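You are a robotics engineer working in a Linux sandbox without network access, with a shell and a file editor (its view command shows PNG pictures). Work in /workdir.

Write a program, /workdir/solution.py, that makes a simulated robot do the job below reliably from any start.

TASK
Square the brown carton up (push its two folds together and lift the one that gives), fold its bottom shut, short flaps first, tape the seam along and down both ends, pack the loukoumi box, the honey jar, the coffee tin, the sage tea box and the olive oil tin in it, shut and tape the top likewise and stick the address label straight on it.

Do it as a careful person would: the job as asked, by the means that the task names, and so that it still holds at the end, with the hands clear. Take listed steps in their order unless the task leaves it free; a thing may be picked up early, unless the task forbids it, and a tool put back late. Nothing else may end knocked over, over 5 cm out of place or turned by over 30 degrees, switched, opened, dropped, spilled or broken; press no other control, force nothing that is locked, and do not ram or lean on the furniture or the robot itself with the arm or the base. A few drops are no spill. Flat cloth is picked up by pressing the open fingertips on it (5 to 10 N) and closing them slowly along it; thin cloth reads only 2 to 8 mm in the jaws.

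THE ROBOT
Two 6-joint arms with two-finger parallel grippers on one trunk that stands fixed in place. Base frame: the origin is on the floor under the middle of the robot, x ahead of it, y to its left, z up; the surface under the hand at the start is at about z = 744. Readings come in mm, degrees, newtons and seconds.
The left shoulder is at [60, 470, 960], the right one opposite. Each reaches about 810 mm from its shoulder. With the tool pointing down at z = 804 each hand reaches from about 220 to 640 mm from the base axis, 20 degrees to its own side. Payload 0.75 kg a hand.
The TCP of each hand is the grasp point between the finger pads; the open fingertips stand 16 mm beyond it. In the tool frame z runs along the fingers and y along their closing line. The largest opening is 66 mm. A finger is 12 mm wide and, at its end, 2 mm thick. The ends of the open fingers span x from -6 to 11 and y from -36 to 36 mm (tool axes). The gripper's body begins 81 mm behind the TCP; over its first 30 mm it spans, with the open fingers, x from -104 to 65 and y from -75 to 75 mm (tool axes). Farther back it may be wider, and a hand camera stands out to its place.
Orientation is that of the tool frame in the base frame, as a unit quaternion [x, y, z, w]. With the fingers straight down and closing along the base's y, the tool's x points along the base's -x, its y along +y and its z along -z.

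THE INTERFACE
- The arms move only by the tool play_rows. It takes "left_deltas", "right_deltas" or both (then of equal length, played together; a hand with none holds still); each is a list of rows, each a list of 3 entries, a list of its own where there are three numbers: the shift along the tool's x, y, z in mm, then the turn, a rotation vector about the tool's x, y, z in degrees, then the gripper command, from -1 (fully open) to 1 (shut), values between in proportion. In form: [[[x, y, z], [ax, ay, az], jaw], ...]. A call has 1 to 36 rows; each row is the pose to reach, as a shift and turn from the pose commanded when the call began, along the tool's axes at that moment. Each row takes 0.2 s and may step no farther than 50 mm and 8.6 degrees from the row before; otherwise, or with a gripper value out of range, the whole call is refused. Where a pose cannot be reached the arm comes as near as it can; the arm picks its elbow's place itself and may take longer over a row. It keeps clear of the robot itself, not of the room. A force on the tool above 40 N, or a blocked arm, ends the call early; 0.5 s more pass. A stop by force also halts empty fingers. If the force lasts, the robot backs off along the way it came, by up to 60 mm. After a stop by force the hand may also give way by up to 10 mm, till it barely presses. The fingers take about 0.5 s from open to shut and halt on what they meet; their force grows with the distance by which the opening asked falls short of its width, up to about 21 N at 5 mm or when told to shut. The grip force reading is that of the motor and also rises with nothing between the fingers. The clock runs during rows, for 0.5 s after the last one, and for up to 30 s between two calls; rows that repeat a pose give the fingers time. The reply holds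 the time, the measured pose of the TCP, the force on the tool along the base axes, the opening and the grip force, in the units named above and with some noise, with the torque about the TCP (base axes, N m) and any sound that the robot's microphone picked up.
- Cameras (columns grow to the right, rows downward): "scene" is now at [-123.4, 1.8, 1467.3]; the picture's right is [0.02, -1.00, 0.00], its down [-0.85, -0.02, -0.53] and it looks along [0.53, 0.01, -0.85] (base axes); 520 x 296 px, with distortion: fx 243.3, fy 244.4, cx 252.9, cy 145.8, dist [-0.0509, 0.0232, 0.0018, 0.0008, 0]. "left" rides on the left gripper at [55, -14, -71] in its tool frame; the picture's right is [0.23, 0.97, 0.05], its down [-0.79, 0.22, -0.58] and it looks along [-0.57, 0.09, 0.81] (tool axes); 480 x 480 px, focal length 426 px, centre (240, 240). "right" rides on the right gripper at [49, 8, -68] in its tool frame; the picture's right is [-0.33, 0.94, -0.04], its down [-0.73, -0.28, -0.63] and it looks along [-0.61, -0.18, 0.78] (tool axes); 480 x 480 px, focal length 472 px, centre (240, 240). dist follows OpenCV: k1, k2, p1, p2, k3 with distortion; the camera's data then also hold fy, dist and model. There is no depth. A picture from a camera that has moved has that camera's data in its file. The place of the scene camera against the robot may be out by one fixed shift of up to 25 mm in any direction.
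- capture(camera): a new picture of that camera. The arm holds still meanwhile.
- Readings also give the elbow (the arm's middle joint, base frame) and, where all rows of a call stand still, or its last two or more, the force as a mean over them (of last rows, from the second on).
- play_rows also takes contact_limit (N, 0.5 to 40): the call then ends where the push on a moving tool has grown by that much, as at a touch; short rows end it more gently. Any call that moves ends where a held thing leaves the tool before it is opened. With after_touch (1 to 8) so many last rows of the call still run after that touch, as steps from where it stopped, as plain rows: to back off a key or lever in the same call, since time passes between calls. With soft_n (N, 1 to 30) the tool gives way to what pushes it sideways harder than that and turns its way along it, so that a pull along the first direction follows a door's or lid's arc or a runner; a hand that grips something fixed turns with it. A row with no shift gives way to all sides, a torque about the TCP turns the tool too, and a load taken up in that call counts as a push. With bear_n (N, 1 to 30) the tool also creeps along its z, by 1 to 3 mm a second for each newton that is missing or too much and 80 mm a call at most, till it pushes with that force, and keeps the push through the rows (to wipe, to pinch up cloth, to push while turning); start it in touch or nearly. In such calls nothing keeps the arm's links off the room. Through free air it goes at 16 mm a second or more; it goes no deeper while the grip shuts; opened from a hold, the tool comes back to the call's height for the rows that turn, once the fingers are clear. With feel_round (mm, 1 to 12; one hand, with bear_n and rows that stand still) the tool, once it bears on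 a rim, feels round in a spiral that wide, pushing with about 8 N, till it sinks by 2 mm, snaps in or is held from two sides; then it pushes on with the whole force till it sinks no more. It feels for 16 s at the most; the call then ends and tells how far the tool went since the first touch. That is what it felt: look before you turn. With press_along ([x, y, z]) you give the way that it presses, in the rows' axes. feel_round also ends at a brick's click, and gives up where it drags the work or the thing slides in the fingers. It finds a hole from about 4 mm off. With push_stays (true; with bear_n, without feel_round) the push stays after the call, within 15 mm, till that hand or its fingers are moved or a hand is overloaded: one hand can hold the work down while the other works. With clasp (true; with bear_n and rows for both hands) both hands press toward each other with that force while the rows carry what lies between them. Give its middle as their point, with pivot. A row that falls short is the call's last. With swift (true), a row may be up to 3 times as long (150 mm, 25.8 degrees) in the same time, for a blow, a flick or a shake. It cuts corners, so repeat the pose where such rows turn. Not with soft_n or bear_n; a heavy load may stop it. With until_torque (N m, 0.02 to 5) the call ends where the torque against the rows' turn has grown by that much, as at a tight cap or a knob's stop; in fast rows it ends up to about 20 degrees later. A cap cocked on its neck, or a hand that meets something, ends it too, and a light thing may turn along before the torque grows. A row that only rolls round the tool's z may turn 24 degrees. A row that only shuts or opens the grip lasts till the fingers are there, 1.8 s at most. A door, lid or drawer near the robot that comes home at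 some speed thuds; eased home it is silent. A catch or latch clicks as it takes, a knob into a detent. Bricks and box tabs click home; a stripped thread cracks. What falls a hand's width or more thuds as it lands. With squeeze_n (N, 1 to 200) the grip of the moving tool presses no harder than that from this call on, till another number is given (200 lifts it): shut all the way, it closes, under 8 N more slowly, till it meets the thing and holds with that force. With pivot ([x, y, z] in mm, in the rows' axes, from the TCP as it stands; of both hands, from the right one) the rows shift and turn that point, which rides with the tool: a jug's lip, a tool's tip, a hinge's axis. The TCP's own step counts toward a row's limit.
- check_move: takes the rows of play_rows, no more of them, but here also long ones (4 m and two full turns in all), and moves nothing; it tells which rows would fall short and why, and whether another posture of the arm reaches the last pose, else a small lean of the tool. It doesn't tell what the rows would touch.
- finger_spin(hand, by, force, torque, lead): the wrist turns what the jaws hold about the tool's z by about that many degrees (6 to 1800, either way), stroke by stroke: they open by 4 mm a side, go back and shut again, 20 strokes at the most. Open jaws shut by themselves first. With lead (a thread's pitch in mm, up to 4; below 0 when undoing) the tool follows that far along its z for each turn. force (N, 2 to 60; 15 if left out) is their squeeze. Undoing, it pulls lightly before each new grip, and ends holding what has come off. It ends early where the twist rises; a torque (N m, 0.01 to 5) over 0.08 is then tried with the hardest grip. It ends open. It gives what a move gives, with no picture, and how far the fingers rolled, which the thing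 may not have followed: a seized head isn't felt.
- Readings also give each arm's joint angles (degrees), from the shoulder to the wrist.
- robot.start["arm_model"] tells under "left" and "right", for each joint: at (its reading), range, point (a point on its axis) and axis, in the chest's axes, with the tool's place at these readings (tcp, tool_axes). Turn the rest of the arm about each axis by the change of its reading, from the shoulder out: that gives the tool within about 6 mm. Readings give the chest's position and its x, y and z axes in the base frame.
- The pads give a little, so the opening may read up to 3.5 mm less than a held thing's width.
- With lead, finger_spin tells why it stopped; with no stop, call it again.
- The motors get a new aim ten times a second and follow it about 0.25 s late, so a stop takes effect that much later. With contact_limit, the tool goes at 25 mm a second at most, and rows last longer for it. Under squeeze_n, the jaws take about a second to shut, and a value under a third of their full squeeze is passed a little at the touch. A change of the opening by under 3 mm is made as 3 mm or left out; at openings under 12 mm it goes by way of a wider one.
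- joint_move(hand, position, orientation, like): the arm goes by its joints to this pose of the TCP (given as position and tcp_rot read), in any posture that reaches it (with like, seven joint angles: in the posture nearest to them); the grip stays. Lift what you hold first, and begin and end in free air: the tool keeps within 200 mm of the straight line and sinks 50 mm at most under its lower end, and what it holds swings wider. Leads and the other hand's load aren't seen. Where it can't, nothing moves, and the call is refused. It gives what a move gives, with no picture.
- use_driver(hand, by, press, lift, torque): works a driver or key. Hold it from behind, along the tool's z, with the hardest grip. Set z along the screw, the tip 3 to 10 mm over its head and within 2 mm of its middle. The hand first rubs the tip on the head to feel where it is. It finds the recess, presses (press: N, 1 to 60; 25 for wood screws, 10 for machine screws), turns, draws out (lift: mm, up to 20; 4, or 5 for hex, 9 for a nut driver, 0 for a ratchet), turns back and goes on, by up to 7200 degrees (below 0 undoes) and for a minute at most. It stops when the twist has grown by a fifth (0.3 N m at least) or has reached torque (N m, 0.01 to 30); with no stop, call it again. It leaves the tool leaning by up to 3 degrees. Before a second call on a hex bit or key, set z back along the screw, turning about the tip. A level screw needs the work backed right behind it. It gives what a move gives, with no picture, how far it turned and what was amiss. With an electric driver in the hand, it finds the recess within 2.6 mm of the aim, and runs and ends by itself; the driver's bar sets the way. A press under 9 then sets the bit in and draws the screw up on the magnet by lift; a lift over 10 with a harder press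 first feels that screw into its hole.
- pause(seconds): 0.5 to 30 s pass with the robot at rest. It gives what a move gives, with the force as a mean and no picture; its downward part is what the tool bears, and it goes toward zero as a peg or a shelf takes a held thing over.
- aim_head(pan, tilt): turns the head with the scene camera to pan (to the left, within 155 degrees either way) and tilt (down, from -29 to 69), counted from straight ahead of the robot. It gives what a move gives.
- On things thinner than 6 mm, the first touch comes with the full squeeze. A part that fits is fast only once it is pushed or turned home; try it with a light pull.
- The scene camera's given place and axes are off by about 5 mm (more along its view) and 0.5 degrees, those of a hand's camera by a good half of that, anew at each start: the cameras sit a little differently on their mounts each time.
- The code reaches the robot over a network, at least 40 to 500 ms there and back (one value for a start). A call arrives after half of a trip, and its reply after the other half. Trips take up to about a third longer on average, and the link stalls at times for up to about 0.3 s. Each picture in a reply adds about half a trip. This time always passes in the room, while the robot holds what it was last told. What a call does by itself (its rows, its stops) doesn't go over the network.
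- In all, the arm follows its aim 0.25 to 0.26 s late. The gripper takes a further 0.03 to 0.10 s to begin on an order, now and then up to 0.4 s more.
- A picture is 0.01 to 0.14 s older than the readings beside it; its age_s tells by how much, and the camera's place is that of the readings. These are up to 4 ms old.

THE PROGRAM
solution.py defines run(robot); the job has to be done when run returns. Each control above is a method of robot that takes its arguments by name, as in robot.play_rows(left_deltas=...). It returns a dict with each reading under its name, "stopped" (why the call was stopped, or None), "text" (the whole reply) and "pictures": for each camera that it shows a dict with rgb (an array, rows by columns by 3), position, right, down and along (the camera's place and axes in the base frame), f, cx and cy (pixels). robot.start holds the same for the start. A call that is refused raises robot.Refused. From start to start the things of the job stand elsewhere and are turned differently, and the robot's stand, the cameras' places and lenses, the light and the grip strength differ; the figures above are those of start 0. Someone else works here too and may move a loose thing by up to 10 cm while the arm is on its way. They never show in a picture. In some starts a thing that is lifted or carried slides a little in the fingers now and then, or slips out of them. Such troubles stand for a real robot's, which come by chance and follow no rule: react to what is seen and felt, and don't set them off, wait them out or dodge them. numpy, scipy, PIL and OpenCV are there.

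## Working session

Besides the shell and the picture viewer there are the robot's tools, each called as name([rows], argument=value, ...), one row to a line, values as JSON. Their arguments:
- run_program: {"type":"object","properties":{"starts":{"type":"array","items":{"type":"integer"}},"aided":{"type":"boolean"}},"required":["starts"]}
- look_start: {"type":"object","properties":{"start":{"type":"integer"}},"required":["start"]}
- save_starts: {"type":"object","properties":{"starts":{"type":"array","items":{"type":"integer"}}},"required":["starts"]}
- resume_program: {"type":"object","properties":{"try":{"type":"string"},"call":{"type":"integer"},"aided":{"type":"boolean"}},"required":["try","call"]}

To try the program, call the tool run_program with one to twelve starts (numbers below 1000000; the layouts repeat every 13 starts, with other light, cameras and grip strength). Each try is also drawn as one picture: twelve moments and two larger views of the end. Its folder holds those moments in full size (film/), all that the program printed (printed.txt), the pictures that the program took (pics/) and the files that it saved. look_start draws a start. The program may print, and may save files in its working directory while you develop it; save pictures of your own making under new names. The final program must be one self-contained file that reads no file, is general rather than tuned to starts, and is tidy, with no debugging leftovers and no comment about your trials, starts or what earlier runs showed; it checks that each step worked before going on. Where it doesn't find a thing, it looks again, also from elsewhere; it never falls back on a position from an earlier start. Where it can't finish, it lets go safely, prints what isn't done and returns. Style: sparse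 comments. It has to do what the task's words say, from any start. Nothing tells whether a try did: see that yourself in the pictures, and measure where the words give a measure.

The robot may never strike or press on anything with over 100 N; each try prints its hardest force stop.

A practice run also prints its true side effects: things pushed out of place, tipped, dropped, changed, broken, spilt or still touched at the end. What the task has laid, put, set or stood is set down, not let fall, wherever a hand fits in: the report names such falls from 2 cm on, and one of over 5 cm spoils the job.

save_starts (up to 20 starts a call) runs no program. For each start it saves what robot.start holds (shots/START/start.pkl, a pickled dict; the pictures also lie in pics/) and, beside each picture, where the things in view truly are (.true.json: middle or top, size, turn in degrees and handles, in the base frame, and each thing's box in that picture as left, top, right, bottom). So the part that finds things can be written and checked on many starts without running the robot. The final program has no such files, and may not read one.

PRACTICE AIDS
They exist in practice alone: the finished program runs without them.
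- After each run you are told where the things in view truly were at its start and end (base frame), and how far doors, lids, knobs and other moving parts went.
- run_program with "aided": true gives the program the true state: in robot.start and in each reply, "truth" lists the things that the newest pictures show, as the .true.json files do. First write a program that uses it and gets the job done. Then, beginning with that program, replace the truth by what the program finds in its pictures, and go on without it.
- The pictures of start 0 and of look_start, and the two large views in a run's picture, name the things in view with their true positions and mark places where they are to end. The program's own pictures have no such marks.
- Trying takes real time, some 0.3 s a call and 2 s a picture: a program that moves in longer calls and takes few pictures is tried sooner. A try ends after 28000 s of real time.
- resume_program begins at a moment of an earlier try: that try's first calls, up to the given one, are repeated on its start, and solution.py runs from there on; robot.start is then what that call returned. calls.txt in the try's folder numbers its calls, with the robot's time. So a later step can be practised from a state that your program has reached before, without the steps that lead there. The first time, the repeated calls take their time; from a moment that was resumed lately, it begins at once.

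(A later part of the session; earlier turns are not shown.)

run_program(starts=[186,187,188,189,190,191,192,194], aided=true)

```text
start 186: the program ran to its end; ended at 1494 s after 662 calls; force stops 0; side effects: none; picture: runs/115_start186/film.png
truly, at the start (base frame, mm): brown carton middle [390.0, -136.0, 732.0], turned -97.0 degrees; loukoumi box middle [420.0, 97.0, 747.0], turned -3.0 degrees; brown carton inside top [346.0, -131.0, 814.0], turned -97.0 degrees; honey jar middle [545.0, 193.0, 764.0], turned -148.0 degrees; coffee tin middle [626.0, 147.0, 769.0], turned 13.0 degrees; sage tea box middle [335.0, 221.0, 766.0], turned -85.0 degrees; olive oil tin middle [404.0, 190.0, 769.0], turned 115.0 degrees; address label middle [553.0, 41.0, 806.0], turned -103.0 degrees; brown carton left bottom flap middle [308.0, -86.0, 739.0], turned to 0.0 degrees (shut 90.0, open 0.0); brown carton front bottom flap middle [299.0, -126.0, 732.0], turned to 0.0 degrees (shut 90.0, open 0.0); brown carton left wall middle [395.0, -96.0, 739.0], turned to 2.0 degrees (shut 90.0, open 0.0); label feeder middle [578.0, 36.0, 768.0], turned -103.0 degrees; brown carton back bottom flap middle [281.0, -284.0, 742.0], turned to 0.0 degrees (shut 90.0, open 0.0); brown carton left top flap middle [482.0, -107.0, 739.0], turned to 0.0 degrees (shut 90.0, open 0.0); brown carton back wall middle [372.0, -295.0, 742.0], turned to 178.0 degrees (shut 90.0, open 0.0); brown carton front top flap middle [481.0, -147.0, 732.0], turned to 0.0 degrees (shut 90.0, open 0.0)
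truly, at the end (base frame, mm): address label middle [350.0, -147.0, 835.0], turned 175.0 degrees; red tape gun middle [393.0, -612.0, 759.0], turned 11.0 degrees; brown carton right top flap middle [377.0, -230.0, 830.0], turned to 89.9 degrees (shut 90.0, open 0.0); notched rail middle [520.0, 684.0, 763.0], turned -6.0 degrees; brown carton back top flap middle [344.0, -146.0, 833.0], turned to 90.2 degrees (shut 90.0, open 0.0); brown carton front top flap middle [426.0, -152.0, 833.0], turned to 90.2 degrees (shut 90.0, open 0.0); notched rail middle [524.0, 719.0, 763.0], turned -6.0 degrees; brown carton back wall middle [304.0, -142.0, 783.0], turned to 90.6 degrees (shut 90.0, open 0.0); wind shield middle [527.0, 754.0, 777.0], turned -6.0 degrees; slotted rack middle [524.0, 719.0, 740.0], turned -6.0 degrees
truly, parts that move: brown carton left bottom flap turns from 90 (shut) to 0 (open) degrees: 0 at the start, 0 to 112.4 on the way, 89.9 at the end; brown carton front bottom flap turns from 90 (shut) to 0 (open) degrees: 0 at the start, -4.6 to 90.3 on the way, 90 at the end; brown carton left wall turns from 90 (shut) to 0 (open) degrees: 2 at the start, 2 to 99.8 on the way, 89.4 at the end; brown carton back bottom flap turns from 90 (shut) to 0 (open) degrees: 0 at the start, -12.5 to 90.3 on the way, 90 at the end; brown carton left top flap turns from 90 (shut) to 0 (open) degrees: 0 at the start, 0 to 99.1 on the way, 89.9 at the end; brown carton back wall turns from 90 (shut) to 0 (open) degrees: 178 at the start, 80.2 to 178 on the way, 90.6 at the end; brown carton front top flap turns from 90 (shut) to 0 (open) degrees: 0 at the start, -0.4 to 90.3 on the way, 90.2 at the end; brown carton back top flap turns from 90 (shut) to 0 (open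) degrees: 0 at the start, -9.2 to 90.3 on the way, 90.2 at the end

start 187: the program ran to its end; ended at 1400 s after 643 calls; force stops 0; side effects: none; picture: runs/115_start187/film.png
truly, at the start (base frame, mm): brown carton middle [494.0, -184.0, 741.0], turned -95.0 degrees; loukoumi box middle [431.0, 92.0, 755.0], turned 173.0 degrees; brown carton inside top [450.0, -179.0, 823.0], turned -95.0 degrees; honey jar middle [307.0, 100.0, 772.0], turned -133.0 degrees; coffee tin middle [357.0, 285.0, 777.0], turned 4.0 degrees; sage tea box middle [567.0, 227.0, 773.0], turned -168.0 degrees; olive oil tin middle [439.0, 173.0, 777.0], turned -158.0 degrees; address label middle [575.0, 116.0, 815.0], turned -103.0 degrees; brown carton left bottom flap middle [411.0, -135.0, 748.0], turned to 0.0 degrees (shut 90.0, open 0.0); brown carton front bottom flap middle [403.0, -175.0, 741.0], turned to 0.0 degrees (shut 90.0, open 0.0); brown carton left wall middle [498.0, -144.0, 748.0], turned to 2.0 degrees (shut 90.0, open 0.0); brown carton back bottom flap middle [388.0, -334.0, 751.0], turned to 0.0 degrees (shut 90.0, open 0.0); brown carton back wall middle [479.0, -343.0, 751.0], turned to 178.0 degrees (shut 90.0, open 0.0); brown carton left top flap middle [585.0, -152.0, 748.0], turned to 0.0 degrees (shut 90.0, open 0.0); brown carton front top flap middle [585.0, -192.0, 741.0], turned to 0.0 degrees (shut 90.0, open 0.0); brown carton back top flap middle [570.0, -351.0, 751.0], turned to 0.0 degrees (shut 90.0, open 0.0)
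truly, at the end (base frame, mm): address label middle [377.0, -167.0, 844.0], turned 176.0 degrees; notched rail middle [394.0, 622.0, 773.0], turned -43.0 degrees; brown carton right wall middle [410.0, -292.0, 792.0], turned to 89.5 degrees (shut 90.0, open 0.0); notched rail middle [419.0, 649.0, 773.0], turned -43.0 degrees; wind shield middle [443.0, 675.0, 787.0], turned -43.0 degrees; slotted rack middle [419.0, 649.0, 749.0], turned -43.0 degrees; brown carton back top flap middle [376.0, -168.0, 842.0], turned to 90.2 degrees (shut 90.0, open 0.0); red tape gun middle [535.0, -577.0, 768.0], turned 7.0 degrees; brown carton front top flap middle [458.0, -172.0, 842.0], turned to 90.2 degrees (shut 90.0, open 0.0); brown carton back wall middle [335.0, -166.0, 792.0], turned to 90.5 degrees (shut 90.0, open 0.0); battery middle [520.0, 773.0, 764.0], turned -107.0 degrees; brown carton left top flap middle [422.0, -89.0, 839.0], turned to 89.9 degrees (shut 90.0, open 0.0)
truly, parts that move: brown carton left bottom flap turns from 90 (shut) to 0 (open) degrees: 0 at the start, 0 to 116.8 on the way, 89.9 at the end; brown carton front bottom flap turns from 90 (shut) to 0 (open) degrees: 0 at the start, -4.9 to 90.3 on the way, 90 at the end; brown carton left wall turns from 90 (shut) to 0 (open) degrees: 2 at the start, 2 to 100.5 on the way, 89.5 at the end; brown carton back bottom flap turns from 90 (shut) to 0 (open) degrees: 0 at the start, -10.3 to 90.3 on the way, 90 at the end; brown carton back wall turns from 90 (shut) to 0 (open) degrees: 178 at the start, 79.5 to 178 on the way, 90.5 at the end; brown carton left top flap turns from 90 (shut) to 0 (open) degrees: 0 at the start, 0 to 99.4 on the way, 89.9 at the end; brown carton front top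 flap turns from 90 (shut) to 0 (open) degrees: 0 at the start, -4.8 to 90.3 on the way, 90.2 at the end; brown carton back top flap turns from 90 (shut) to 0 (open) degrees: 0 at the start, -3.6 to 90.3 on the way, 90.2 at the end

start 188: the program ran to its end; ended at 271 s after 99 calls; force stops 0; side effects: gift carton right is still touched; gift carton back is still touched; picture: runs/115_start188/film.png
truly, at the start (base frame, mm): brown carton middle [312.0, -180.0, 733.0], turned -110.0 degrees; loukoumi box middle [293.0, 139.0, 747.0], turned 126.0 degrees; brown carton inside top [270.0, -165.0, 815.0], turned -110.0 degrees; honey jar middle [382.0, 77.0, 762.0], turned 154.0 degrees; coffee tin middle [436.0, 216.0, 765.0], turned 58.0 degrees; sage tea box middle [415.0, 337.0, 764.0], turned 27.0 degrees; olive oil tin middle [314.0, 350.0, 765.0], turned -105.0 degrees; address label middle [579.0, 48.0, 806.0], turned -64.0 degrees; brown carton left wall middle [326.0, -142.0, 740.0], turned to 2.0 degrees (shut 90.0, open 0.0); brown carton left bottom flap middle [244.0, -113.0, 740.0], turned to 0.0 degrees (shut 90.0, open 0.0); brown carton left top flap middle [408.0, -172.0, 740.0], turned to 0.0 degrees (shut 90.0, open 0.0); brown carton front bottom flap middle [226.0, -149.0, 733.0], turned to 0.0 degrees (shut 90.0, open 0.0); brown carton front top flap middle [398.0, -211.0, 733.0], turned to 0.0 degrees (shut 90.0, open 0.0); brown carton back wall middle [258.0, -330.0, 742.0], turned to 178.0 degrees (shut 90.0, open 0.0); brown carton back bottom flap middle [172.0, -300.0, 742.0], turned to 0.0 degrees (shut 90.0, open 0.0); brown carton back top flap middle [344.0, -361.0, 742.0], turned to 0.0 degrees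 (shut 90.0, open 0.0)
truly, at the end (base frame, mm): brown carton middle [372.0, -175.0, 733.0], turned -106.0 degrees; loukoumi box middle [293.0, 139.0, 747.0], turned 126.0 degrees; honey jar middle [382.0, 77.0, 762.0], turned 154.0 degrees; coffee tin middle [436.0, 216.0, 765.0], turned 58.0 degrees; sage tea box middle [415.0, 337.0, 764.0], turned 27.0 degrees; olive oil tin middle [314.0, 350.0, 765.0], turned -105.0 degrees; address label middle [579.0, 48.0, 806.0], turned -64.0 degrees; brown carton left bottom flap middle [323.0, -55.0, 816.0], turned to 34.9 degrees (shut 90.0, open 0.0); brown carton right wall middle [340.0, -289.0, 815.0], turned to 92.3 degrees (shut 90.0, open 0.0); brown carton right top flap middle [424.0, -313.0, 815.0], turned to -0.0 degrees (shut 90.0, open 0.0); brown carton left wall middle [406.0, -55.0, 815.0], turned to 92.3 degrees (shut 90.0, open 0.0); brown carton back bottom flap middle [286.0, -144.0, 897.0], turned to -1.3 degrees (shut 90.0, open 0.0); brown carton back wall middle [374.0, -169.0, 896.0], turned to 87.7 degrees (shut 90.0, open 0.0); brown carton right bottom flap middle [256.0, -265.0, 815.0], turned to -0.0 degrees (shut 90.0, open 0.0); brown carton back top flap middle [462.0, -193.0, 896.0], turned to 0.1 degrees (shut 90.0, open 0.0); brown carton front bottom flap middle [284.0, -150.0, 733.0], turned to -0.0 degrees (shut 90.0, open 0.0)
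truly, parts that move: brown carton left wall turns from 90 (shut) to 0 (open) degrees: 2 at the start, 2 to 99.6 on the way, 92.3 at the end; brown carton left bottom flap turns from 90 (shut) to 0 (open) degrees: 0 at the start, 0 to 34.9 on the way, 34.9 at the end; brown carton left top flap turns from 90 (shut) to 0 (open) degrees: 0 at the start, 0 to 0 on the way, 0 at the end; brown carton front bottom flap turns from 90 (shut) to 0 (open) degrees: 0 at the start, 0 to 0 on the way, -0 at the end; brown carton front top flap turns from 90 (shut) to 0 (open) degrees: 0 at the start, 0 to 0 on the way, 0 at the end; brown carton back wall turns from 90 (shut) to 0 (open) degrees: 178 at the start, 80.4 to 178 on the way, 87.7 at the end; brown carton back bottom flap turns from 90 (shut) to 0 (open) degrees: 0 at the start, -1.3 to 0.1 on the way, -1.3 at the end; brown carton back top flap turns from 90 (shut) to 0 (open) degrees: 0 at the start, 0 to 0.1 on the way, 0.1 at the end

start 189: the program ran to its end; ended at 1660 s after 659 calls; force stops 0; side effects: none; picture: runs/115_start189/film.png
truly, at the start (base frame, mm): brown carton middle [368.0, -202.0, 742.0], turned -94.0 degrees; loukoumi box middle [457.0, -18.0, 758.0], turned -104.0 degrees; brown carton inside top [324.0, -199.0, 824.0], turned -94.0 degrees; honey jar middle [342.0, 134.0, 773.0], turned -47.0 degrees; coffee tin middle [450.0, 245.0, 779.0], turned -13.0 degrees; sage tea box middle [356.0, 223.0, 776.0], turned 66.0 degrees; olive oil tin middle [518.0, 182.0, 779.0], turned -124.0 degrees; address label middle [563.0, 23.0, 816.0], turned -103.0 degrees; brown carton left bottom flap middle [284.0, -156.0, 749.0], turned to 0.0 degrees (shut 90.0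, open 0.0); brown carton left wall middle [371.0, -162.0, 749.0], turned to 2.0 degrees (shut 90.0, open 0.0); brown carton front bottom flap middle [277.0, -196.0, 742.0], turned to 0.0 degrees (shut 90.0, open 0.0); brown carton left top flap middle [459.0, -169.0, 749.0], turned to 0.0 degrees (shut 90.0, open 0.0); brown carton front top flap middle [459.0, -209.0, 742.0], turned to 0.0 degrees (shut 90.0, open 0.0); brown carton back bottom flap middle [265.0, -355.0, 752.0], turned to 0.0 degrees (shut 90.0, open 0.0); brown carton back wall middle [356.0, -362.0, 752.0], turned to 178.0 degrees (shut 90.0, open 0.0); brown carton back top flap middle [447.0, -369.0, 752.0], turned to 0.0 degrees (shut 90.0, open 0.0)
truly, at the end (base frame, mm): address label middle [325.0, -173.0, 845.0], turned 174.0 degrees; red tape gun middle [346.0, -621.0, 769.0], turned 27.0 degrees; brown carton right top flap middle [354.0, -255.0, 840.0], turned to 89.9 degrees (shut 90.0, open 0.0); brown carton back top flap middle [321.0, -171.0, 843.0], turned to 90.2 degrees (shut 90.0, open 0.0); brown carton front top flap middle [403.0, -178.0, 843.0], turned to 90.2 degrees (shut 90.0, open 0.0); notched rail middle [585.0, 620.0, 771.0], turned -13.0 degrees; brown carton back wall middle [281.0, -167.0, 793.0], turned to 90.6 degrees (shut 90.0, open 0.0); notched rail middle [592.0, 652.0, 771.0], turned -13.0 degrees; wind shield middle [599.0, 685.0, 784.0], turned -13.0 degrees; slotted rack middle [592.0, 652.0, 750.0], turned -13.0 degrees; brown carton left top flap middle [371.0, -93.0, 840.0], turned to 89.9 degrees (shut 90.0, open 0.0)
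truly, parts that move: brown carton left bottom flap turns from 90 (shut) to 0 (open) degrees: 0 at the start, 0 to 118.8 on the way, 89.7 at the end; brown carton left wall turns from 90 (shut) to 0 (open) degrees: 2 at the start, 2 to 99 on the way, 89.4 at the end; brown carton front bottom flap turns from 90 (shut) to 0 (open) degrees: 0 at the start, -4.2 to 90.3 on the way, 90 at the end; brown carton left top flap turns from 90 (shut) to 0 (open) degrees: 0 at the start, 0 to 99.4 on the way, 89.9 at the end; brown carton front top flap turns from 90 (shut) to 0 (open) degrees: 0 at the start, -0.6 to 90.3 on the way, 90.2 at the end; brown carton back bottom flap turns from 90 (shut) to 0 (open) degrees: 0 at the start, -11.3 to 90.3 on the way, 90 at the end; brown carton back wall turns from 90 (shut) to 0 (open) degrees: 178 at the start, 81 to 178 on the way, 90.6 at the end; brown carton back top flap turns from 90 (shut) to 0 (open) degrees: 0 at the start, -6.5 to 90.3 on the way, 90.2 at the end

start 190: the program ran to its end; ended at 1697 s after 637 calls; force stops 0; side effects: none; picture: runs/115_start190/film.png
truly, at the start (base frame, mm): brown carton middle [445.0, -183.0, 733.0], turned -87.0 degrees; loukoumi box middle [338.0, 90.0, 748.0], turned -1.0 degrees; brown carton inside top [401.0, -185.0, 814.0], turned -87.0 degrees; honey jar middle [553.0, 243.0, 764.0], turned 12.0 degrees; coffee tin middle [425.0, 229.0, 766.0], turned 162.0 degrees; sage tea box middle [333.0, 235.0, 766.0], turned -49.0 degrees; olive oil tin middle [420.0, 41.0, 766.0], turned 59.0 degrees; address label middle [539.0, 100.0, 806.0], turned -82.0 degrees; wind shield middle [540.0, 729.0, 778.0], turned -5.0 degrees; notched rail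 middle [536.0, 693.0, 764.0], turned -5.0 degrees; brown carton left bottom flap middle [356.0, -147.0, 739.0], turned to 0.0 degrees (shut 90.0, open 0.0); notched rail middle [533.0, 657.0, 764.0], turned -5.0 degrees; brown carton front bottom flap middle [354.0, -187.0, 733.0], turned to 0.0 degrees (shut 90.0, open 0.0); slotted rack middle [536.0, 693.0, 741.0], turned -5.0 degrees; brown carton left wall middle [444.0, -143.0, 739.0], turned to 2.0 degrees (shut 90.0, open 0.0); brown carton left top flap middle [531.0, -139.0, 739.0], turned to 0.0 degrees (shut 90.0, open 0.0)
truly, at the end (base frame, mm): address label middle [355.0, -170.0, 836.0], turned 176.0 degrees; brown carton right top flap middle [388.0, -252.0, 830.0], turned to 90.0 degrees (shut 90.0, open 0.0); red tape gun middle [354.0, -634.0, 760.0], turned 8.0 degrees; brown carton right wall middle [385.0, -292.0, 783.0], turned to 89.6 degrees (shut 90.0, open 0.0); brown carton back top flap middle [351.0, -169.0, 834.0], turned to 90.3 degrees (shut 90.0, open 0.0); brown carton front top flap middle [433.0, -172.0, 834.0], turned to 90.2 degrees (shut 90.0, open 0.0); notched rail middle [533.0, 657.0, 764.0], turned -5.0 degrees; brown carton back wall middle [311.0, -167.0, 783.0], turned to 90.4 degrees (shut 90.0, open 0.0); notched rail middle [536.0, 693.0, 764.0], turned -5.0 degrees; wind shield middle [540.0, 729.0, 778.0], turned -5.0 degrees; slotted rack middle [536.0, 693.0, 741.0], turned -5.0 degrees; brown carton left top flap middle [397.0, -90.0, 830.0], turned to 90.0 degrees (shut 90.0, open 0.0)
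truly, parts that move: brown carton left bottom flap turns from 90 (shut) to 0 (open) degrees: 0 at the start, 0 to 118.6 on the way, 89.7 at the end; brown carton front bottom flap turns from 90 (shut) to 0 (open) degrees: 0 at the start, -5.1 to 90.3 on the way, 90 at the end; brown carton left wall turns from 90 (shut) to 0 (open) degrees: 2 at the start, 2 to 98.9 on the way, 89.6 at the end; brown carton left top flap turns from 90 (shut) to 0 (open) degrees: 0 at the start, 0 to 99.5 on the way, 90 at the end; brown carton back bottom flap turns from 90 (shut) to 0 (open) degrees: 0 at the start, -12.6 to 90.3 on the way, 90 at the end; brown carton front top flap turns from 90 (shut) to 0 (open) degrees: 0 at the start, -1.5 to 90.3 on the way, 90.2 at the end; brown carton back wall turns from 90 (shut) to 0 (open) degrees: 178 at the start, 81.1 to 178 on the way, 90.4 at the end; brown carton back top flap turns from 90 (shut) to 0 (open) degrees: 0 at the start, -6.8 to 90.3 on the way, 90.3 at the end

start 191: the program ran to its end; ended at 1678 s after 666 calls; force stops 0; side effects: none; picture: runs/115_start191/film.png
truly, at the start (base frame, mm): brown carton middle [413.0, -163.0, 732.0], turned -124.0 degrees; loukoumi box middle [318.0, 124.0, 748.0], turned -92.0 degrees; brown carton inside top [375.0, -139.0, 814.0], turned -124.0 degrees; honey jar middle [311.0, 305.0, 764.0], turned -83.0 degrees; coffee tin middle [536.0, 244.0, 764.0], turned 155.0 degrees; sage tea box middle [414.0, 277.0, 767.0], turned 136.0 degrees; olive oil tin middle [404.0, 88.0, 764.0], turned -55.0 degrees; address label middle [573.0, 97.0, 805.0], turned -100.0 degrees; brown carton left bottom flap middle [362.0, -81.0, 739.0], turned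 to 0.0 degrees (shut 90.0, open 0.0); brown carton front bottom flap middle [336.0, -113.0, 732.0], turned to 0.0 degrees (shut 90.0, open 0.0); brown carton left wall middle [435.0, -130.0, 739.0], turned to 2.0 degrees (shut 90.0, open 0.0); brown carton back bottom flap middle [248.0, -246.0, 742.0], turned to 0.0 degrees (shut 90.0, open 0.0); brown carton left top flap middle [508.0, -178.0, 739.0], turned to 0.0 degrees (shut 90.0, open 0.0); brown carton front top flap middle [489.0, -214.0, 732.0], turned to 0.0 degrees (shut 90.0, open 0.0); brown carton back wall middle [324.0, -296.0, 742.0], turned to 178.0 degrees (shut 90.0, open 0.0); brown carton back top flap middle [400.0, -347.0, 742.0], turned to 0.0 degrees (shut 90.0, open 0.0)
truly, at the end (base frame, mm): address label middle [397.0, -155.0, 835.0], turned 177.0 degrees; red tape gun middle [435.0, -589.0, 759.0], turned 55.0 degrees; brown carton right top flap middle [358.0, -231.0, 829.0], turned to 90.0 degrees (shut 90.0, open 0.0); brown carton back top flap middle [322.0, -148.0, 833.0], turned to 90.2 degrees (shut 90.0, open 0.0); brown carton front top flap middle [404.0, -152.0, 833.0], turned to 90.2 degrees (shut 90.0, open 0.0); notched rail middle [487.0, 734.0, 762.0], turned -6.0 degrees; brown carton back wall middle [281.0, -146.0, 783.0], turned to 90.3 degrees (shut 90.0, open 0.0); notched rail middle [491.0, 769.0, 762.0], turned -6.0 degrees
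truly, parts that move: brown carton left bottom flap turns from 90 (shut) to 0 (open) degrees: 0 at the start, 0 to 116.6 on the way, 89.7 at the end; brown carton front bottom flap turns from 90 (shut) to 0 (open) degrees: 0 at the start, -5.4 to 90.3 on the way, 90 at the end; brown carton left wall turns from 90 (shut) to 0 (open) degrees: 2 at the start, 2 to 98.1 on the way, 89.7 at the end; brown carton back bottom flap turns from 90 (shut) to 0 (open) degrees: 0 at the start, -12.4 to 90.3 on the way, 90 at the end; brown carton left top flap turns from 90 (shut) to 0 (open) degrees: 0 at the start, 0 to 98.8 on the way, 90 at the end; brown carton front top flap turns from 90 (shut) to 0 (open) degrees: 0 at the start, -2 to 90.3 on the way, 90.2 at the end; brown carton back wall turns from 90 (shut) to 0 (open) degrees: 178 at the start, 81.9 to 178 on the way, 90.3 at the end; brown carton back top flap turns from 90 (shut) to 0 (open) degrees: 0 at the start, -10 to 90.3 on the way, 90.2 at the end

start 192: the program ran to its end; ended at 1833 s after 728 calls; force stops 0; side effects: none; picture: runs/115_start192/film.png
truly, at the start (base frame, mm): brown carton middle [498.0, -147.0, 745.0], turned -95.0 degrees; loukoumi box middle [347.0, 160.0, 761.0], turned 122.0 degrees; brown carton inside top [454.0, -144.0, 827.0], turned -95.0 degrees; honey jar middle [489.0, 50.0, 773.0], turned -56.0 degrees; coffee tin middle [473.0, 127.0, 780.0], turned 110.0 degrees; sage tea box middle [418.0, 274.0, 780.0], turned 180.0 degrees; olive oil tin middle [611.0, 225.0, 780.0], turned -10.0 degrees; address label middle [663.0, 129.0, 818.0], turned -106.0 degrees; notched rail middle [383.0, 711.0, 777.0], turned -26.0 degrees; wind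 shield middle [416.0, 777.0, 791.0], turned -26.0 degrees; notched rail middle [400.0, 744.0, 777.0], turned -26.0 degrees; slotted rack middle [400.0, 744.0, 753.0], turned -26.0 degrees; brown carton left bottom flap middle [415.0, -100.0, 752.0], turned to 0.0 degrees (shut 90.0, open 0.0); brown carton front bottom flap middle [407.0, -139.0, 745.0], turned to 0.0 degrees (shut 90.0, open 0.0); brown carton back bottom flap middle [393.0, -299.0, 754.0], turned to 0.0 degrees (shut 90.0, open 0.0); brown carton left wall middle [502.0, -107.0, 752.0], turned to 2.0 degrees (shut 90.0, open 0.0)
truly, at the end (base frame, mm): address label middle [428.0, -169.0, 848.0], turned 177.0 degrees; notched rail middle [383.0, 711.0, 777.0], turned -26.0 degrees; brown carton back top flap middle [427.0, -171.0, 846.0], turned to 90.3 degrees (shut 90.0, open 0.0); notched rail middle [400.0, 744.0, 777.0], turned -26.0 degrees; red tape gun middle [576.0, -521.0, 772.0], turned -10.0 degrees; slotted rack middle [400.0, 744.0, 753.0], turned -26.0 degrees; wind shield middle [416.0, 777.0, 791.0], turned -26.0 degrees; brown carton back wall middle [387.0, -168.0, 795.0], turned to 91.4 degrees (shut 90.0, open 0.0); brown carton front top flap middle [510.0, -172.0, 846.0], turned to 90.2 degrees (shut 90.0, open 0.0)
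truly, parts that move: brown carton left bottom flap turns from 90 (shut) to 0 (open) degrees: 0 at the start, 0 to 119.4 on the way, 89.7 at the end; brown carton front bottom flap turns from 90 (shut) to 0 (open) degrees: 0 at the start, -3.9 to 90.3 on the way, 90 at the end; brown carton back bottom flap turns from 90 (shut) to 0 (open) degrees: 0 at the start, -6.3 to 90.3 on the way, 90.2 at the end; brown carton left wall turns from 90 (shut) to 0 (open) degrees: 2 at the start, 2 to 98.8 on the way, 88.6 at the end; brown carton back wall turns from 90 (shut) to 0 (open) degrees: 178 at the start, 81.2 to 178 on the way, 91.4 at the end; brown carton back top flap turns from 90 (shut) to 0 (open) degrees: 0 at the start, -2 to 90.3 on the way, 90.3 at the end; brown carton left top flap turns from 90 (shut) to 0 (open) degrees: 0 at the start, 0 to 99.5 on the way, 90 at the end; brown carton front top flap turns from 90 (shut) to 0 (open) degrees: 0 at the start, -1 to 90.3 on the way, 90.2 at the end

start 194: the program ran to its end; ended at 1536 s after 669 calls; force stops 0; side effects: none; picture: runs/115_start194/film.png
truly, at the start (base frame, mm): brown carton middle [449.0, -65.0, 738.0], turned -79.0 degrees; loukoumi box middle [324.0, 170.0, 754.0], turned -137.0 degrees; brown carton inside top [405.0, -74.0, 820.0], turned -79.0 degrees; honey jar middle [502.0, 300.0, 768.0], turned -70.0 degrees; coffee tin middle [301.0, 334.0, 771.0], turned -174.0 degrees; sage tea box middle [430.0, 264.0, 772.0], turned -172.0 degrees; olive oil tin middle [426.0, 141.0, 771.0], turned 178.0 degrees; address label middle [566.0, 154.0, 812.0], turned -87.0 degrees; brown carton left bottom flap middle [355.0, -43.0, 745.0], turned to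 0.0 degrees (shut 90.0, open 0.0); brown carton front bottom flap middle [359.0, -83.0, 738.0], turned to 0.0 degrees (shut 90.0, open 0.0); brown carton left wall middle [441.0, -26.0, 745.0], turned to 2.0 degrees (shut 90.0, open 0.0); brown carton back bottom flap middle [391.0, -240.0, 748.0], turned to 0.0 degrees (shut 90.0, open 0.0); label feeder middle [592.0, 155.0, 774.0], turned -87.0 degrees; brown carton left top flap middle [527.0, -9.0, 745.0], turned to 0.0 degrees (shut 90.0, open 0.0); brown carton back wall middle [480.0, -222.0, 748.0], turned to 178.0 degrees (shut 90.0, open 0.0); brown carton front top flap middle [538.0, -47.0, 738.0], turned to 0.0 degrees (shut 90.0, open 0.0)
truly, at the end (base frame, mm): address label middle [425.0, -94.0, 842.0], turned 178.0 degrees; notched rail middle [351.0, 726.0, 768.0], turned 10.0 degrees; red tape gun middle [578.0, -541.0, 765.0], turned 52.0 degrees; notched rail middle [371.0, 776.0, 768.0], turned 10.0 degrees; slotted rack middle [346.0, 760.0, 746.0], turned 10.0 degrees; wind shield middle [340.0, 793.0, 781.0], turned 10.0 degrees; brown carton back top flap middle [421.0, -96.0, 839.0], turned to 90.2 degrees (shut 90.0, open 0.0)
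truly, parts that move: brown carton left bottom flap turns from 90 (shut) to 0 (open) degrees: 0 at the start, 0 to 119 on the way, 89.7 at the end; brown carton front bottom flap turns from 90 (shut) to 0 (open) degrees: 0 at the start, -3.7 to 90.3 on the way, 90 at the end; brown carton left wall turns from 90 (shut) to 0 (open) degrees: 2 at the start, 2 to 99.7 on the way, 87.6 at the end; brown carton back bottom flap turns from 90 (shut) to 0 (open) degrees: 0 at the start, -2.8 to 90.3 on the way, 90 at the end; brown carton left top flap turns from 90 (shut) to 0 (open) degrees: 0 at the start, 0 to 99.8 on the way, 89.9 at the end; brown carton back wall turns from 90 (shut) to 0 (open) degrees: 178 at the start, 80.3 to 178 on the way, 92.4 at the end; brown carton front top flap turns from 90 (shut) to 0 (open) degrees: 0 at the start, -1.1 to 90.3 on the way, 90.2 at the end; brown carton back top flap turns from 90 (shut) to 0 (open) degrees: 0 at the start, -3.8 to 90.3 on the way, 90.2 at the end
```

```bash
cd /workdir && ./after 115; ./lr 115:188 61 100 170
```

```text
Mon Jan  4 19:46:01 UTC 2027
115
--- 186 (layout 4)
151 TROUBLE lay_strip the arm was stopped in row 9 (right hand): the held thing left the tool
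== 167 seek red tape gun 445s
 dbg label 92 120 2 3 0 4
 dbg label 96 150 -1 1 1 0
== 662 end 1888s
--- 187 (layout 5)
 dbg label 90 100 1 0 0 7
 dbg label 98 139 -3 1 0 0
== 643 end 1833s
--- 188 (layout 6)
94 TROUBLE lock the arm was left hand out of reach, approached as far as the arm can
95 TROUBLE let_go joint_move was refused: it found no way there; nothing moved
96 TROUBLE let_go joint_move was refused: it found no way there; nothing moved
97 TROUBLE let_go joint_move was refused: it found no way there; nothing moved
98 TROUBLE let_go joint_move was refused: it found no way there; nothing moved
99 TROUBLE let_go joint_move was refused: it found no way there; nothing moved
FAIL call > call > _answer > attempt > let_go > jaws > move > resume > jump > send > dev_call > call <run_path>.Trouble: joint_mov
--- 189 (layout 7)
 dbg label 96 141 2 -1 0 5
 dbg label 97 180 -2 -2 0 0
== 659 end 2083s
--- 190 (layout 8)
 dbg label 92 143 -1 0 0 5
 dbg label 98 159 0 -1 0 0
== 637 end 2093s
--- 191 (layout 9)
== 201 seek red tape gun 643s
327 TROUBLE confirm the honey jar has moved
== 340 seek honey jar 1054s
 dbg label 93 132 1 2 0 5
 dbg label 97 156 -1 -1 0 0
== 666 end 2078s
--- 192 (layout 10)
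 dbg lost honey jar 62 573 69 0 488 51 776
== 342 seek honey jar 1092s
398 TROUBLE pack the arm was stopped in row 6 (right hand): the held thing left the tool
== 414 seek coffee tin 1248s
== 431 seek coffee tin 1288s
 dbg label 95 146 1 -3 -1 8
 dbg label 97 152 -3 2 0 0
== 728 end 2260s
--- 194 (layout 12)
 dbg label 94 128 3 0 0 6
 dbg label 96 157 -1 0 1 0
== 669 end 1980s
   in lou(75 17) y72 t0 z5 sag(13 35) y90 t0 z1 oli(-55 38) y-54 t0 z5
   in lou(68 11) y72 t0 z9 sag(12 37) y82 t0 z5 oli(-58 37) y-57 t0 z9
   in lou(81 23) y77 t0 z5 sag(14 39) y88 t0 z1 oli(-57 39) y-59 t0 z5
   in lou(77 20) y75 t0 z8 sag(12 38) y-90 t0 z5 oli(-58 38) y-53 t0 z8
   in lou(72 18) y75 t0 z5 sag(12 35) y-89 t0 z1 oli(-58 35) y-56 t0 z5
   in lou(74 19) y72 t0 z4 sag(12 35) y90 t0 z1 oli(-57 36) y-58 t0 z4
   in lou(79 22) y77 t0 z5 sag(11 33) y-89 t0 z1 oli(-58 35) y-56 t0 z5
61 r p [331 -481 1040] e [1.2 -0.8 -0.1] F [3 -1 4] w 66.0
 found 7 off 6 3 3 worst 0 1 2 C (-1 1 1) y-0.1 o0 H[0 nan 0 0]
== 61 square_up 184s
== 61 drag 222s
 chose l 140 of 288 score -3.1 gap 32.3 tilt 20 toward -53 [62 42 67 -4 52 11]
62 l p [307 -90 860] e [-2.6 0 -1 ] F [-6 16 0] w 66.0
 chose r 39 of 288 score -1.9 gap 26.0 tilt 20 toward -143 [30 18 109 -3 73 -6]
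63 r p [263 -359 861] e [1.8 -0.8 -0.3] F [3 1 4] w 66.0
 dbg still 70 165 0 -1 -1
 dbg goal 355 -213 742 -102
65 l p [360 -40 760] e [6.5 5.4 -0.9] F [4 -15 3] w 66.0
65 r p [344 -316 763] e [1.4 2 2.3] F [-13 -6 17] w 66.0
66 l p [355 -46 863] e [1.5 -1.1 1.7] F [-0 -1 -7] w 66.0
66 r p [342 -316 861] e [-0.3 2.3 -0.2] F [-1 0 -6] w 66.0
 C 69 (366 -208 742) y-103 t0 o2 H[0 0 0 0] 0.67/471 err (0 0 1) y-0.1 o0 H[0 nan 0 0]
== 69 unfold 263s
 chose l 1 of 6 score -3.4 gap 11.1 tilt 46 toward -103 [39 52 68 55 51 -96]
70 l p [445 -3 847] e [2.9 0.6 0.2] F [-14 14 1] w 16.2
 chose r 0 of 20 score -2.1 gap 16.9 tilt 35 toward 77 [18 5 125 48 42 -3]
71 r p [346 -432 846] e [-0.7 1.4 -0.2] F [7 -2 -4] w 15.8
 dbg still 79 384 3 -1 1
73 l p [444 -1 774] e [1.1 2.9 0.1] F [0 1 3] w 2.2
73 r p [347 -434 774] e [0.1 -1.4 0.6] F [-5 0 4] w 9.7
74 l p [441 -2 755] e [-1.5 1.8 -2.4] F [-11 11 4] w 2.2
74 r p [348 -434 757] e [1.1 -0.5 0.1] F [-4 -0 5] w 9.7
75 l p [442 -3 753] e [-0.7 0.6 -2.3] F [-12 12 5] w 2.2
75 r p [348 -434 756] e [1.1 -0.6 0.6] F [-5 1 6] w 9.7
76 l p [445 -6 754] e [2.1 -1.9 0.3] F [6 -4 2] w 2.2
76 r p [348 -432 753] e [1.3 0.5 -0.3] F [-6 1 5] w 9.7
77 l p [444 -5 753] e [1.6 -1.6 1.1] F [-5 5 3] w 2.2
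77 r p [348 -433 752] e [1.2 0.2 1.2] F [-7 -1 12] w 9.2
78 l p [444 -5 751] e [1.7 -1.6 1.6] F [-2 3 5] w 2.2
78 r p [348 -433 752] e [1.3 -0.3 2.9] F [-9 -0 16] w 8.7
79 l p [445 -6 751] e [2.2 -2 3.5] F [-0 2 5] w 2.4
79 r p [348 -434 752] e [1.4 -0.8 4.5] F [-12 -3 28] w 7.7
80 l p [445 -6 751] e [2.5 -2.2 5.6] F [-1 2 8] w 2.6
 dbg table 36 17 24 12 -4 -4 -3 -3 61 45 17 13 10 6 6
81 l p [445 -7 751] e [4.4 3.3 1.5] F [-12 14 6] w 1.9
81 r p [349 -433 753] e [0.7 -8.4 1.3] F [-11 -9 18] w 9.5
82 l p [445 -9 752] e [3.9 0.7 1.7] F [-11 16 5] w 2.2
82 r p [356 -392 843] e [0.3 -1 -0.8] F [-2 -4 -6] w 9.2
 C 85 (370 -191 787) y-102 t0 o37 H[0 0 0 0] 0.85/318 err (-1 0 0) y0.0 o0 H[0 0 nan -1]
86 l p [435 -50 772] e [3.5 3.5 -2.1] F [4 2 3] w 2.2
86 r p [375 -307 906] e [1.5 4.1 2.4] F [-7 -3 19] w 16.8
 spy 87 (375 -170 832) y-102 t7 o100 H[nan 0 0 0] tips -109 33 -84 | 116 29 76 F 4 2 3 | -7 -3 19
88 l p [440 -13 847] e [-1.1 -2.5 2.8] F [12 -12 -6] w 2.2
 spy 89 (375 -169 818) y-102 t0 o93 H[nan 0 0 0] tips -155 30 18 | 125 29 76 F 12 -12 -6 | -3 0 18
 C 92 (376 -169 818) y-102 t0 o92 H[-1 1 0 0] 0.69/268 err (1 0 1) y0.3 o-1 H[nan 1 0 0]
== 92 lock 316s
 chose l 17 of 256 score -2.0 gap 7.9 tilt 82 toward -72 [54 41 123 -19 -67 -40]
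93 l p [313 22 827] e [2 0.3 -2.3] F [2 -3 4] w 0.0
94 l p [289 -27 831] e [-21.7 -48.8 2.6] F [3 -6 -9] w 0.0
94 TROUBLE lock the arm was left hand out of reach, approached as far as the arm can
== 94 let_go 333s
95 TROUBLE let_go joint_move was refused: it found no way there; nothing moved
== 95 let_go 333s
96 TROUBLE let_go joint_move was refused: it found no way there; nothing moved
== 96 let_go 334s
97 TROUBLE let_go joint_move was refused: it found no way there; nothing moved
== 97 let_go 334s
98 TROUBLE let_go joint_move was refused: it found no way there; nothing moved
== 98 let_go 334s
99 TROUBLE let_go joint_move was refused: it found no way there; nothing moved
FAIL call > call > _answer > attempt > let_go > jaws > move > resume > jump > send > dev_call > call <run_path>.Trouble: joint_move was refused: it found no way there; no
```

```bash
cd /workdir && cat src/square.py
```

```text
# ---------------------------------------------------------------- squaring up

# Opening, lift of the right fold and push between the folds.
UNFOLDING = [(2, 0, 0), *[(2, lift, 8) for lift in (0, 0.7, 1.4, 2.1, 2.8, 16)], (12, 0, 15), (17, 0, 15), (26, 0, 8),
             (38, 0, 4), (52, 0, 3), (66, 0, 3), (80, 0, 3), (90, 0, 2)]
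GIVEN = 11


class Squaring(Sight):
    vigour = 2

    def plan_drag(self, goal):
        c = self.carton
        steps = [(0, 100, 0, 0), (0, 10, 0, 0), (0, 0, 7, 0), (0, 0, 7, 5), (1, 0, 7, 5), (1, 0, 7, 0), (1, 10, 0, 0), (1, 100, 0, 0)]

        def path(arm, n, *lean):
            a, b = (vec(*(k.middle + k.R @ vec(-20 - 135 * arm.side, n, 0))[:2], self.table + 11.5) for k in (c, goal))
            R = [turn_z(t * wrap(goal.yaw - c.yaw)) @ leaning(*lean) for t in (0, 1)]
            return [tip_at(a + 1.1 * t * (b - a) + up * Z, R[t], push=pull * (b - a) / (norm(b - a) + 5) - press * Z)
                    for t, up, press, pull in steps]

        kinds = grid((0, -35, -90), (0, 20, 40, 55), range(0, 360, 30), (0, 180))
        return {arm: self.choose(arm, [path(arm, *kind) for kind in kinds], touched(c.boxes(), 40), 66,
                                 kinds @ [-0.03, 0.05, 0, 0], least=-2, mate=False) for arm in self.arms}

    def drag(self, goal):
        """Slides the flat carton under the fingertips of both hands."""
        paths = self.start_both(self.plan_drag(goal), self.carton.boxes(), OPEN)
        self.check_carton()
        self.debug("goal", goal.middle, goal.yaw)
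        self.move_both(paths, step=6, turn=2)
        self.carton = goal
        self.see_carton(0.1)

    def plan_unfolding(self):
        """The fingers rest on the table so that their corners meet the folds at the height of the creases."""
        c, plans, vigour = self.carton, [], self.vigour
        a, b, _ = c.R.T

        def stage(slide, opening):
            k = c.but(opening=opening)
            return k.moved(k.middle + np.interp(opening, (50, 88), (0, slide)) * a)

        def stop(n, slide, lean, rise, opening, lift, push, out=0, up=0):
            tilt, rise = np.interp(opening, (50, 88), (25 + lean / 12, 46)), np.interp(opening, (50, 80), (0, rise))
            at = stage(slide, opening).p - (123 + 0.7 * out - rise * cosd(opening) / sind(opening)) * a + n * b
            up += 9 * sind(tilt) - 1 + rise
            return tip_at(vec(*at[:2], self.table + up), rot(a, lean) @ leaning(tilt, c.yaw), jaw_for(2),
                          (push + vigour * (push > 10)) * a - 5 * (push > 5) * Z)

        def ram(n, slide, tilt, roll, skew, opening, lift, push, out=0, up=0, press=0):
            p, along, *_ = stage(slide, opening).wall(RIGHT)
            R, gape = leaning(tilt, c.yaw + 180 + skew, roll), 8.1 / sind(tilt) - 4 + 5 * (opening > 45)
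            at = p + 80 * along + n * b + (out + 8 * abs(sind(skew))) * a + (lift + up - 2) * Z
            return tip_at(at - (gape / 2 + 2) * np.sign(R[2, 1]) * R[:, 1], R, jaw_for(gape),
                          -(push + vigour * (push > 10)) * a - press * Z)

        steps = [(2, 0, 0, 9, 95), (2, 0, 0, 9, 22), (2, 0, 0, 9), *UNFOLDING]
        if c.opening > 10:
            steps = [(max(opening, c.opening), 0, min(push, 5), *rest) for opening, _, push, *rest in steps]
        stops, rams = grid((0, 12, 24), (25, 60)), grid((35, 29), (90, -90), (0, -18, 18, -35, 35))
        for n, slide in product((-30, 0, 30), (50, 0)):
            boxes = [touched(stage(slide, s[0]).boxes(), 50) for s in steps]
            with suppress(Trouble):
                left = self.choose(self.left, [[stop(n, slide, *kind, *s) for s in steps] for kind in stops], boxes, 2,
                                   stops @ [0.05, 0.02], room=8, mate=False)
                merit = self.rating[0] + 0.3 * min(left[1][:3 + GIVEN, 2].min() - 60, 0)
                options = [[ram(n, slide, *kind, *s) for s in steps + [(93, 0, 2, 0, 0, 15)]] for kind in rams]
                right = self.choose(self.right, options, boxes + boxes[-1:], 14, np.abs(rams - [35, 0, 0]) @ [0.3, 0, 0.1],
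                                    room=8, mate=False)
                plans.append((merit + self.rating[0], {self.left: left, self.right: right}))
        expect(plans, "there is no room to push the carton's folds together")
        return max(plans, key=lambda plan: plan[0])[1]

    def feel_table(self, ways):
        """How far above each hand's way its fingertips meet the table."""
        heights, found = {arm: [99, 99] for arm in ways}, {}
        for up in range(6, -13, -2):
            paths = {arm: [back(way, 0, up)] for arm, way in ways.items() if arm not in found}
            if not paths:
                break
            self.move_both(paths, step=4)
            for arm in paths:
                heights[arm].append(arm.tip[2] - ways[arm].p[2] - TIP * ways[arm].R[2, 2])
                if heights[arm][-1] > max(up + 4, heights[arm][-3] - 1.2):
                    found[arm] = heights[arm][-1]
        self.debug("table", *[10 * vec(*heights[arm][2:], found.get(arm, 99)) for arm in ways])
        return {arm: found.get(arm, 0.0) for arm in ways}

    def unfold(self):
        c, plans = self.carton, self.plan_unfolding()
        paths = self.start_both(plans, c.boxes(), jaw_for(16))
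        self.check_carton()
        self.move_both({arm: ways[:1] for arm, ways in paths.items()}, step=12, free=True)
        raised = self.feel_table({arm: ways[1] for arm, ways in paths.items()})
        paths = {arm: [Way(w.p + (raised[arm] - 1 - 0.5 * arm.side) * Z, w.R, w.jaw, w.push) for w in ways]
                 for arm, ways in paths.items()}
        self.move_both({arm: ways[:3] for arm, ways in paths.items()}, step=4)
        self.move_both({arm: ways[3:2 + GIVEN] for arm, ways in paths.items()}, step=4)
        try:
            self.carton = c.but(opening=max(c.opening, UNFOLDING[GIVEN - 1][0]))
            expect(self.see_carton(4).opening > 25, "the carton's folds do not give")
        except Trouble:
            self.carton, self.vigour = c, self.vigour + 4
            self.move_both({arm: [Way(w.p, w.R, push=0.4 * w.push) for w in ways[GIVEN:6:-1]] +
                            [back(ways[7], by, up, jaw_for(40)) for by, up in ((0, 8), (25, 8), (30, 70))] for arm, ways in paths.items()}, step=6)
            raise
        self.move_both({arm: ways[2 + GIVEN:] for arm, ways in paths.items()}, step=6)
        fold = self.left.tip + 3 * c.R[:, 0]
        self.carton = Carton(c.p + ((fold - c.p) @ c.R[:, 0] + 120) * c.R[:, 0], c.R, 93)
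        self.spy()
        left, a = self.left.aim, c.R[:, 0]
        self.move(self.left, *[Way(left.p - out * a + up * Z, left.R) for out, up in ((10, 0), (32, 2), (45, 70))], step=6)
        self.spy()
        self.see_carton(4)

    def lock(self):
        """Bends in the left short flap, which keeps the walls from springing back."""
        c, arm = self.carton, self.left
        steps = [(-35, 62), (0, 58), (35, 62), (58, 68), (78, 72), (45, 62), (10, 62), (-35, 62)]

        def on(angle, radius, height, tilt, skew, roll):
            crease, _, way, out = c.flap(LEFT, HEAD, angle)
            return tip_at(crease + radius * way + 3 * out + height * Z, leaning(tilt, c.yaw + skew, roll),
                          push=-max(0, angle - 30) / 25 * out)

        options = [[on(*step, *kind) for step in steps]
                   for kind in product((10, 40), (82, 68, 54, 42), (0, 15, 30, 45), range(0, 360, 45))]
        boxes = [c.but({(LEFT, HEAD): max(angle, 38 * (k > 4))}).boxes(LEFT, (LEFT, HEAD), depth=65) for k, (angle, _) in enumerate(steps)]
        self.move(arm, *self.approach(arm, options, boxes, SHUT, room=8, least=0), step=8)
        self.spy()
        self.move(self.right, *[back(self.right.aim, by, up) for by, up in ((0, 6), (40, -15), (110, -15))], step=6)
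        self.carton = c.but({(LEFT, HEAD): 36}, 81)
        expect(self.see_carton(5).opening > 68, "the carton does not stay square")
```

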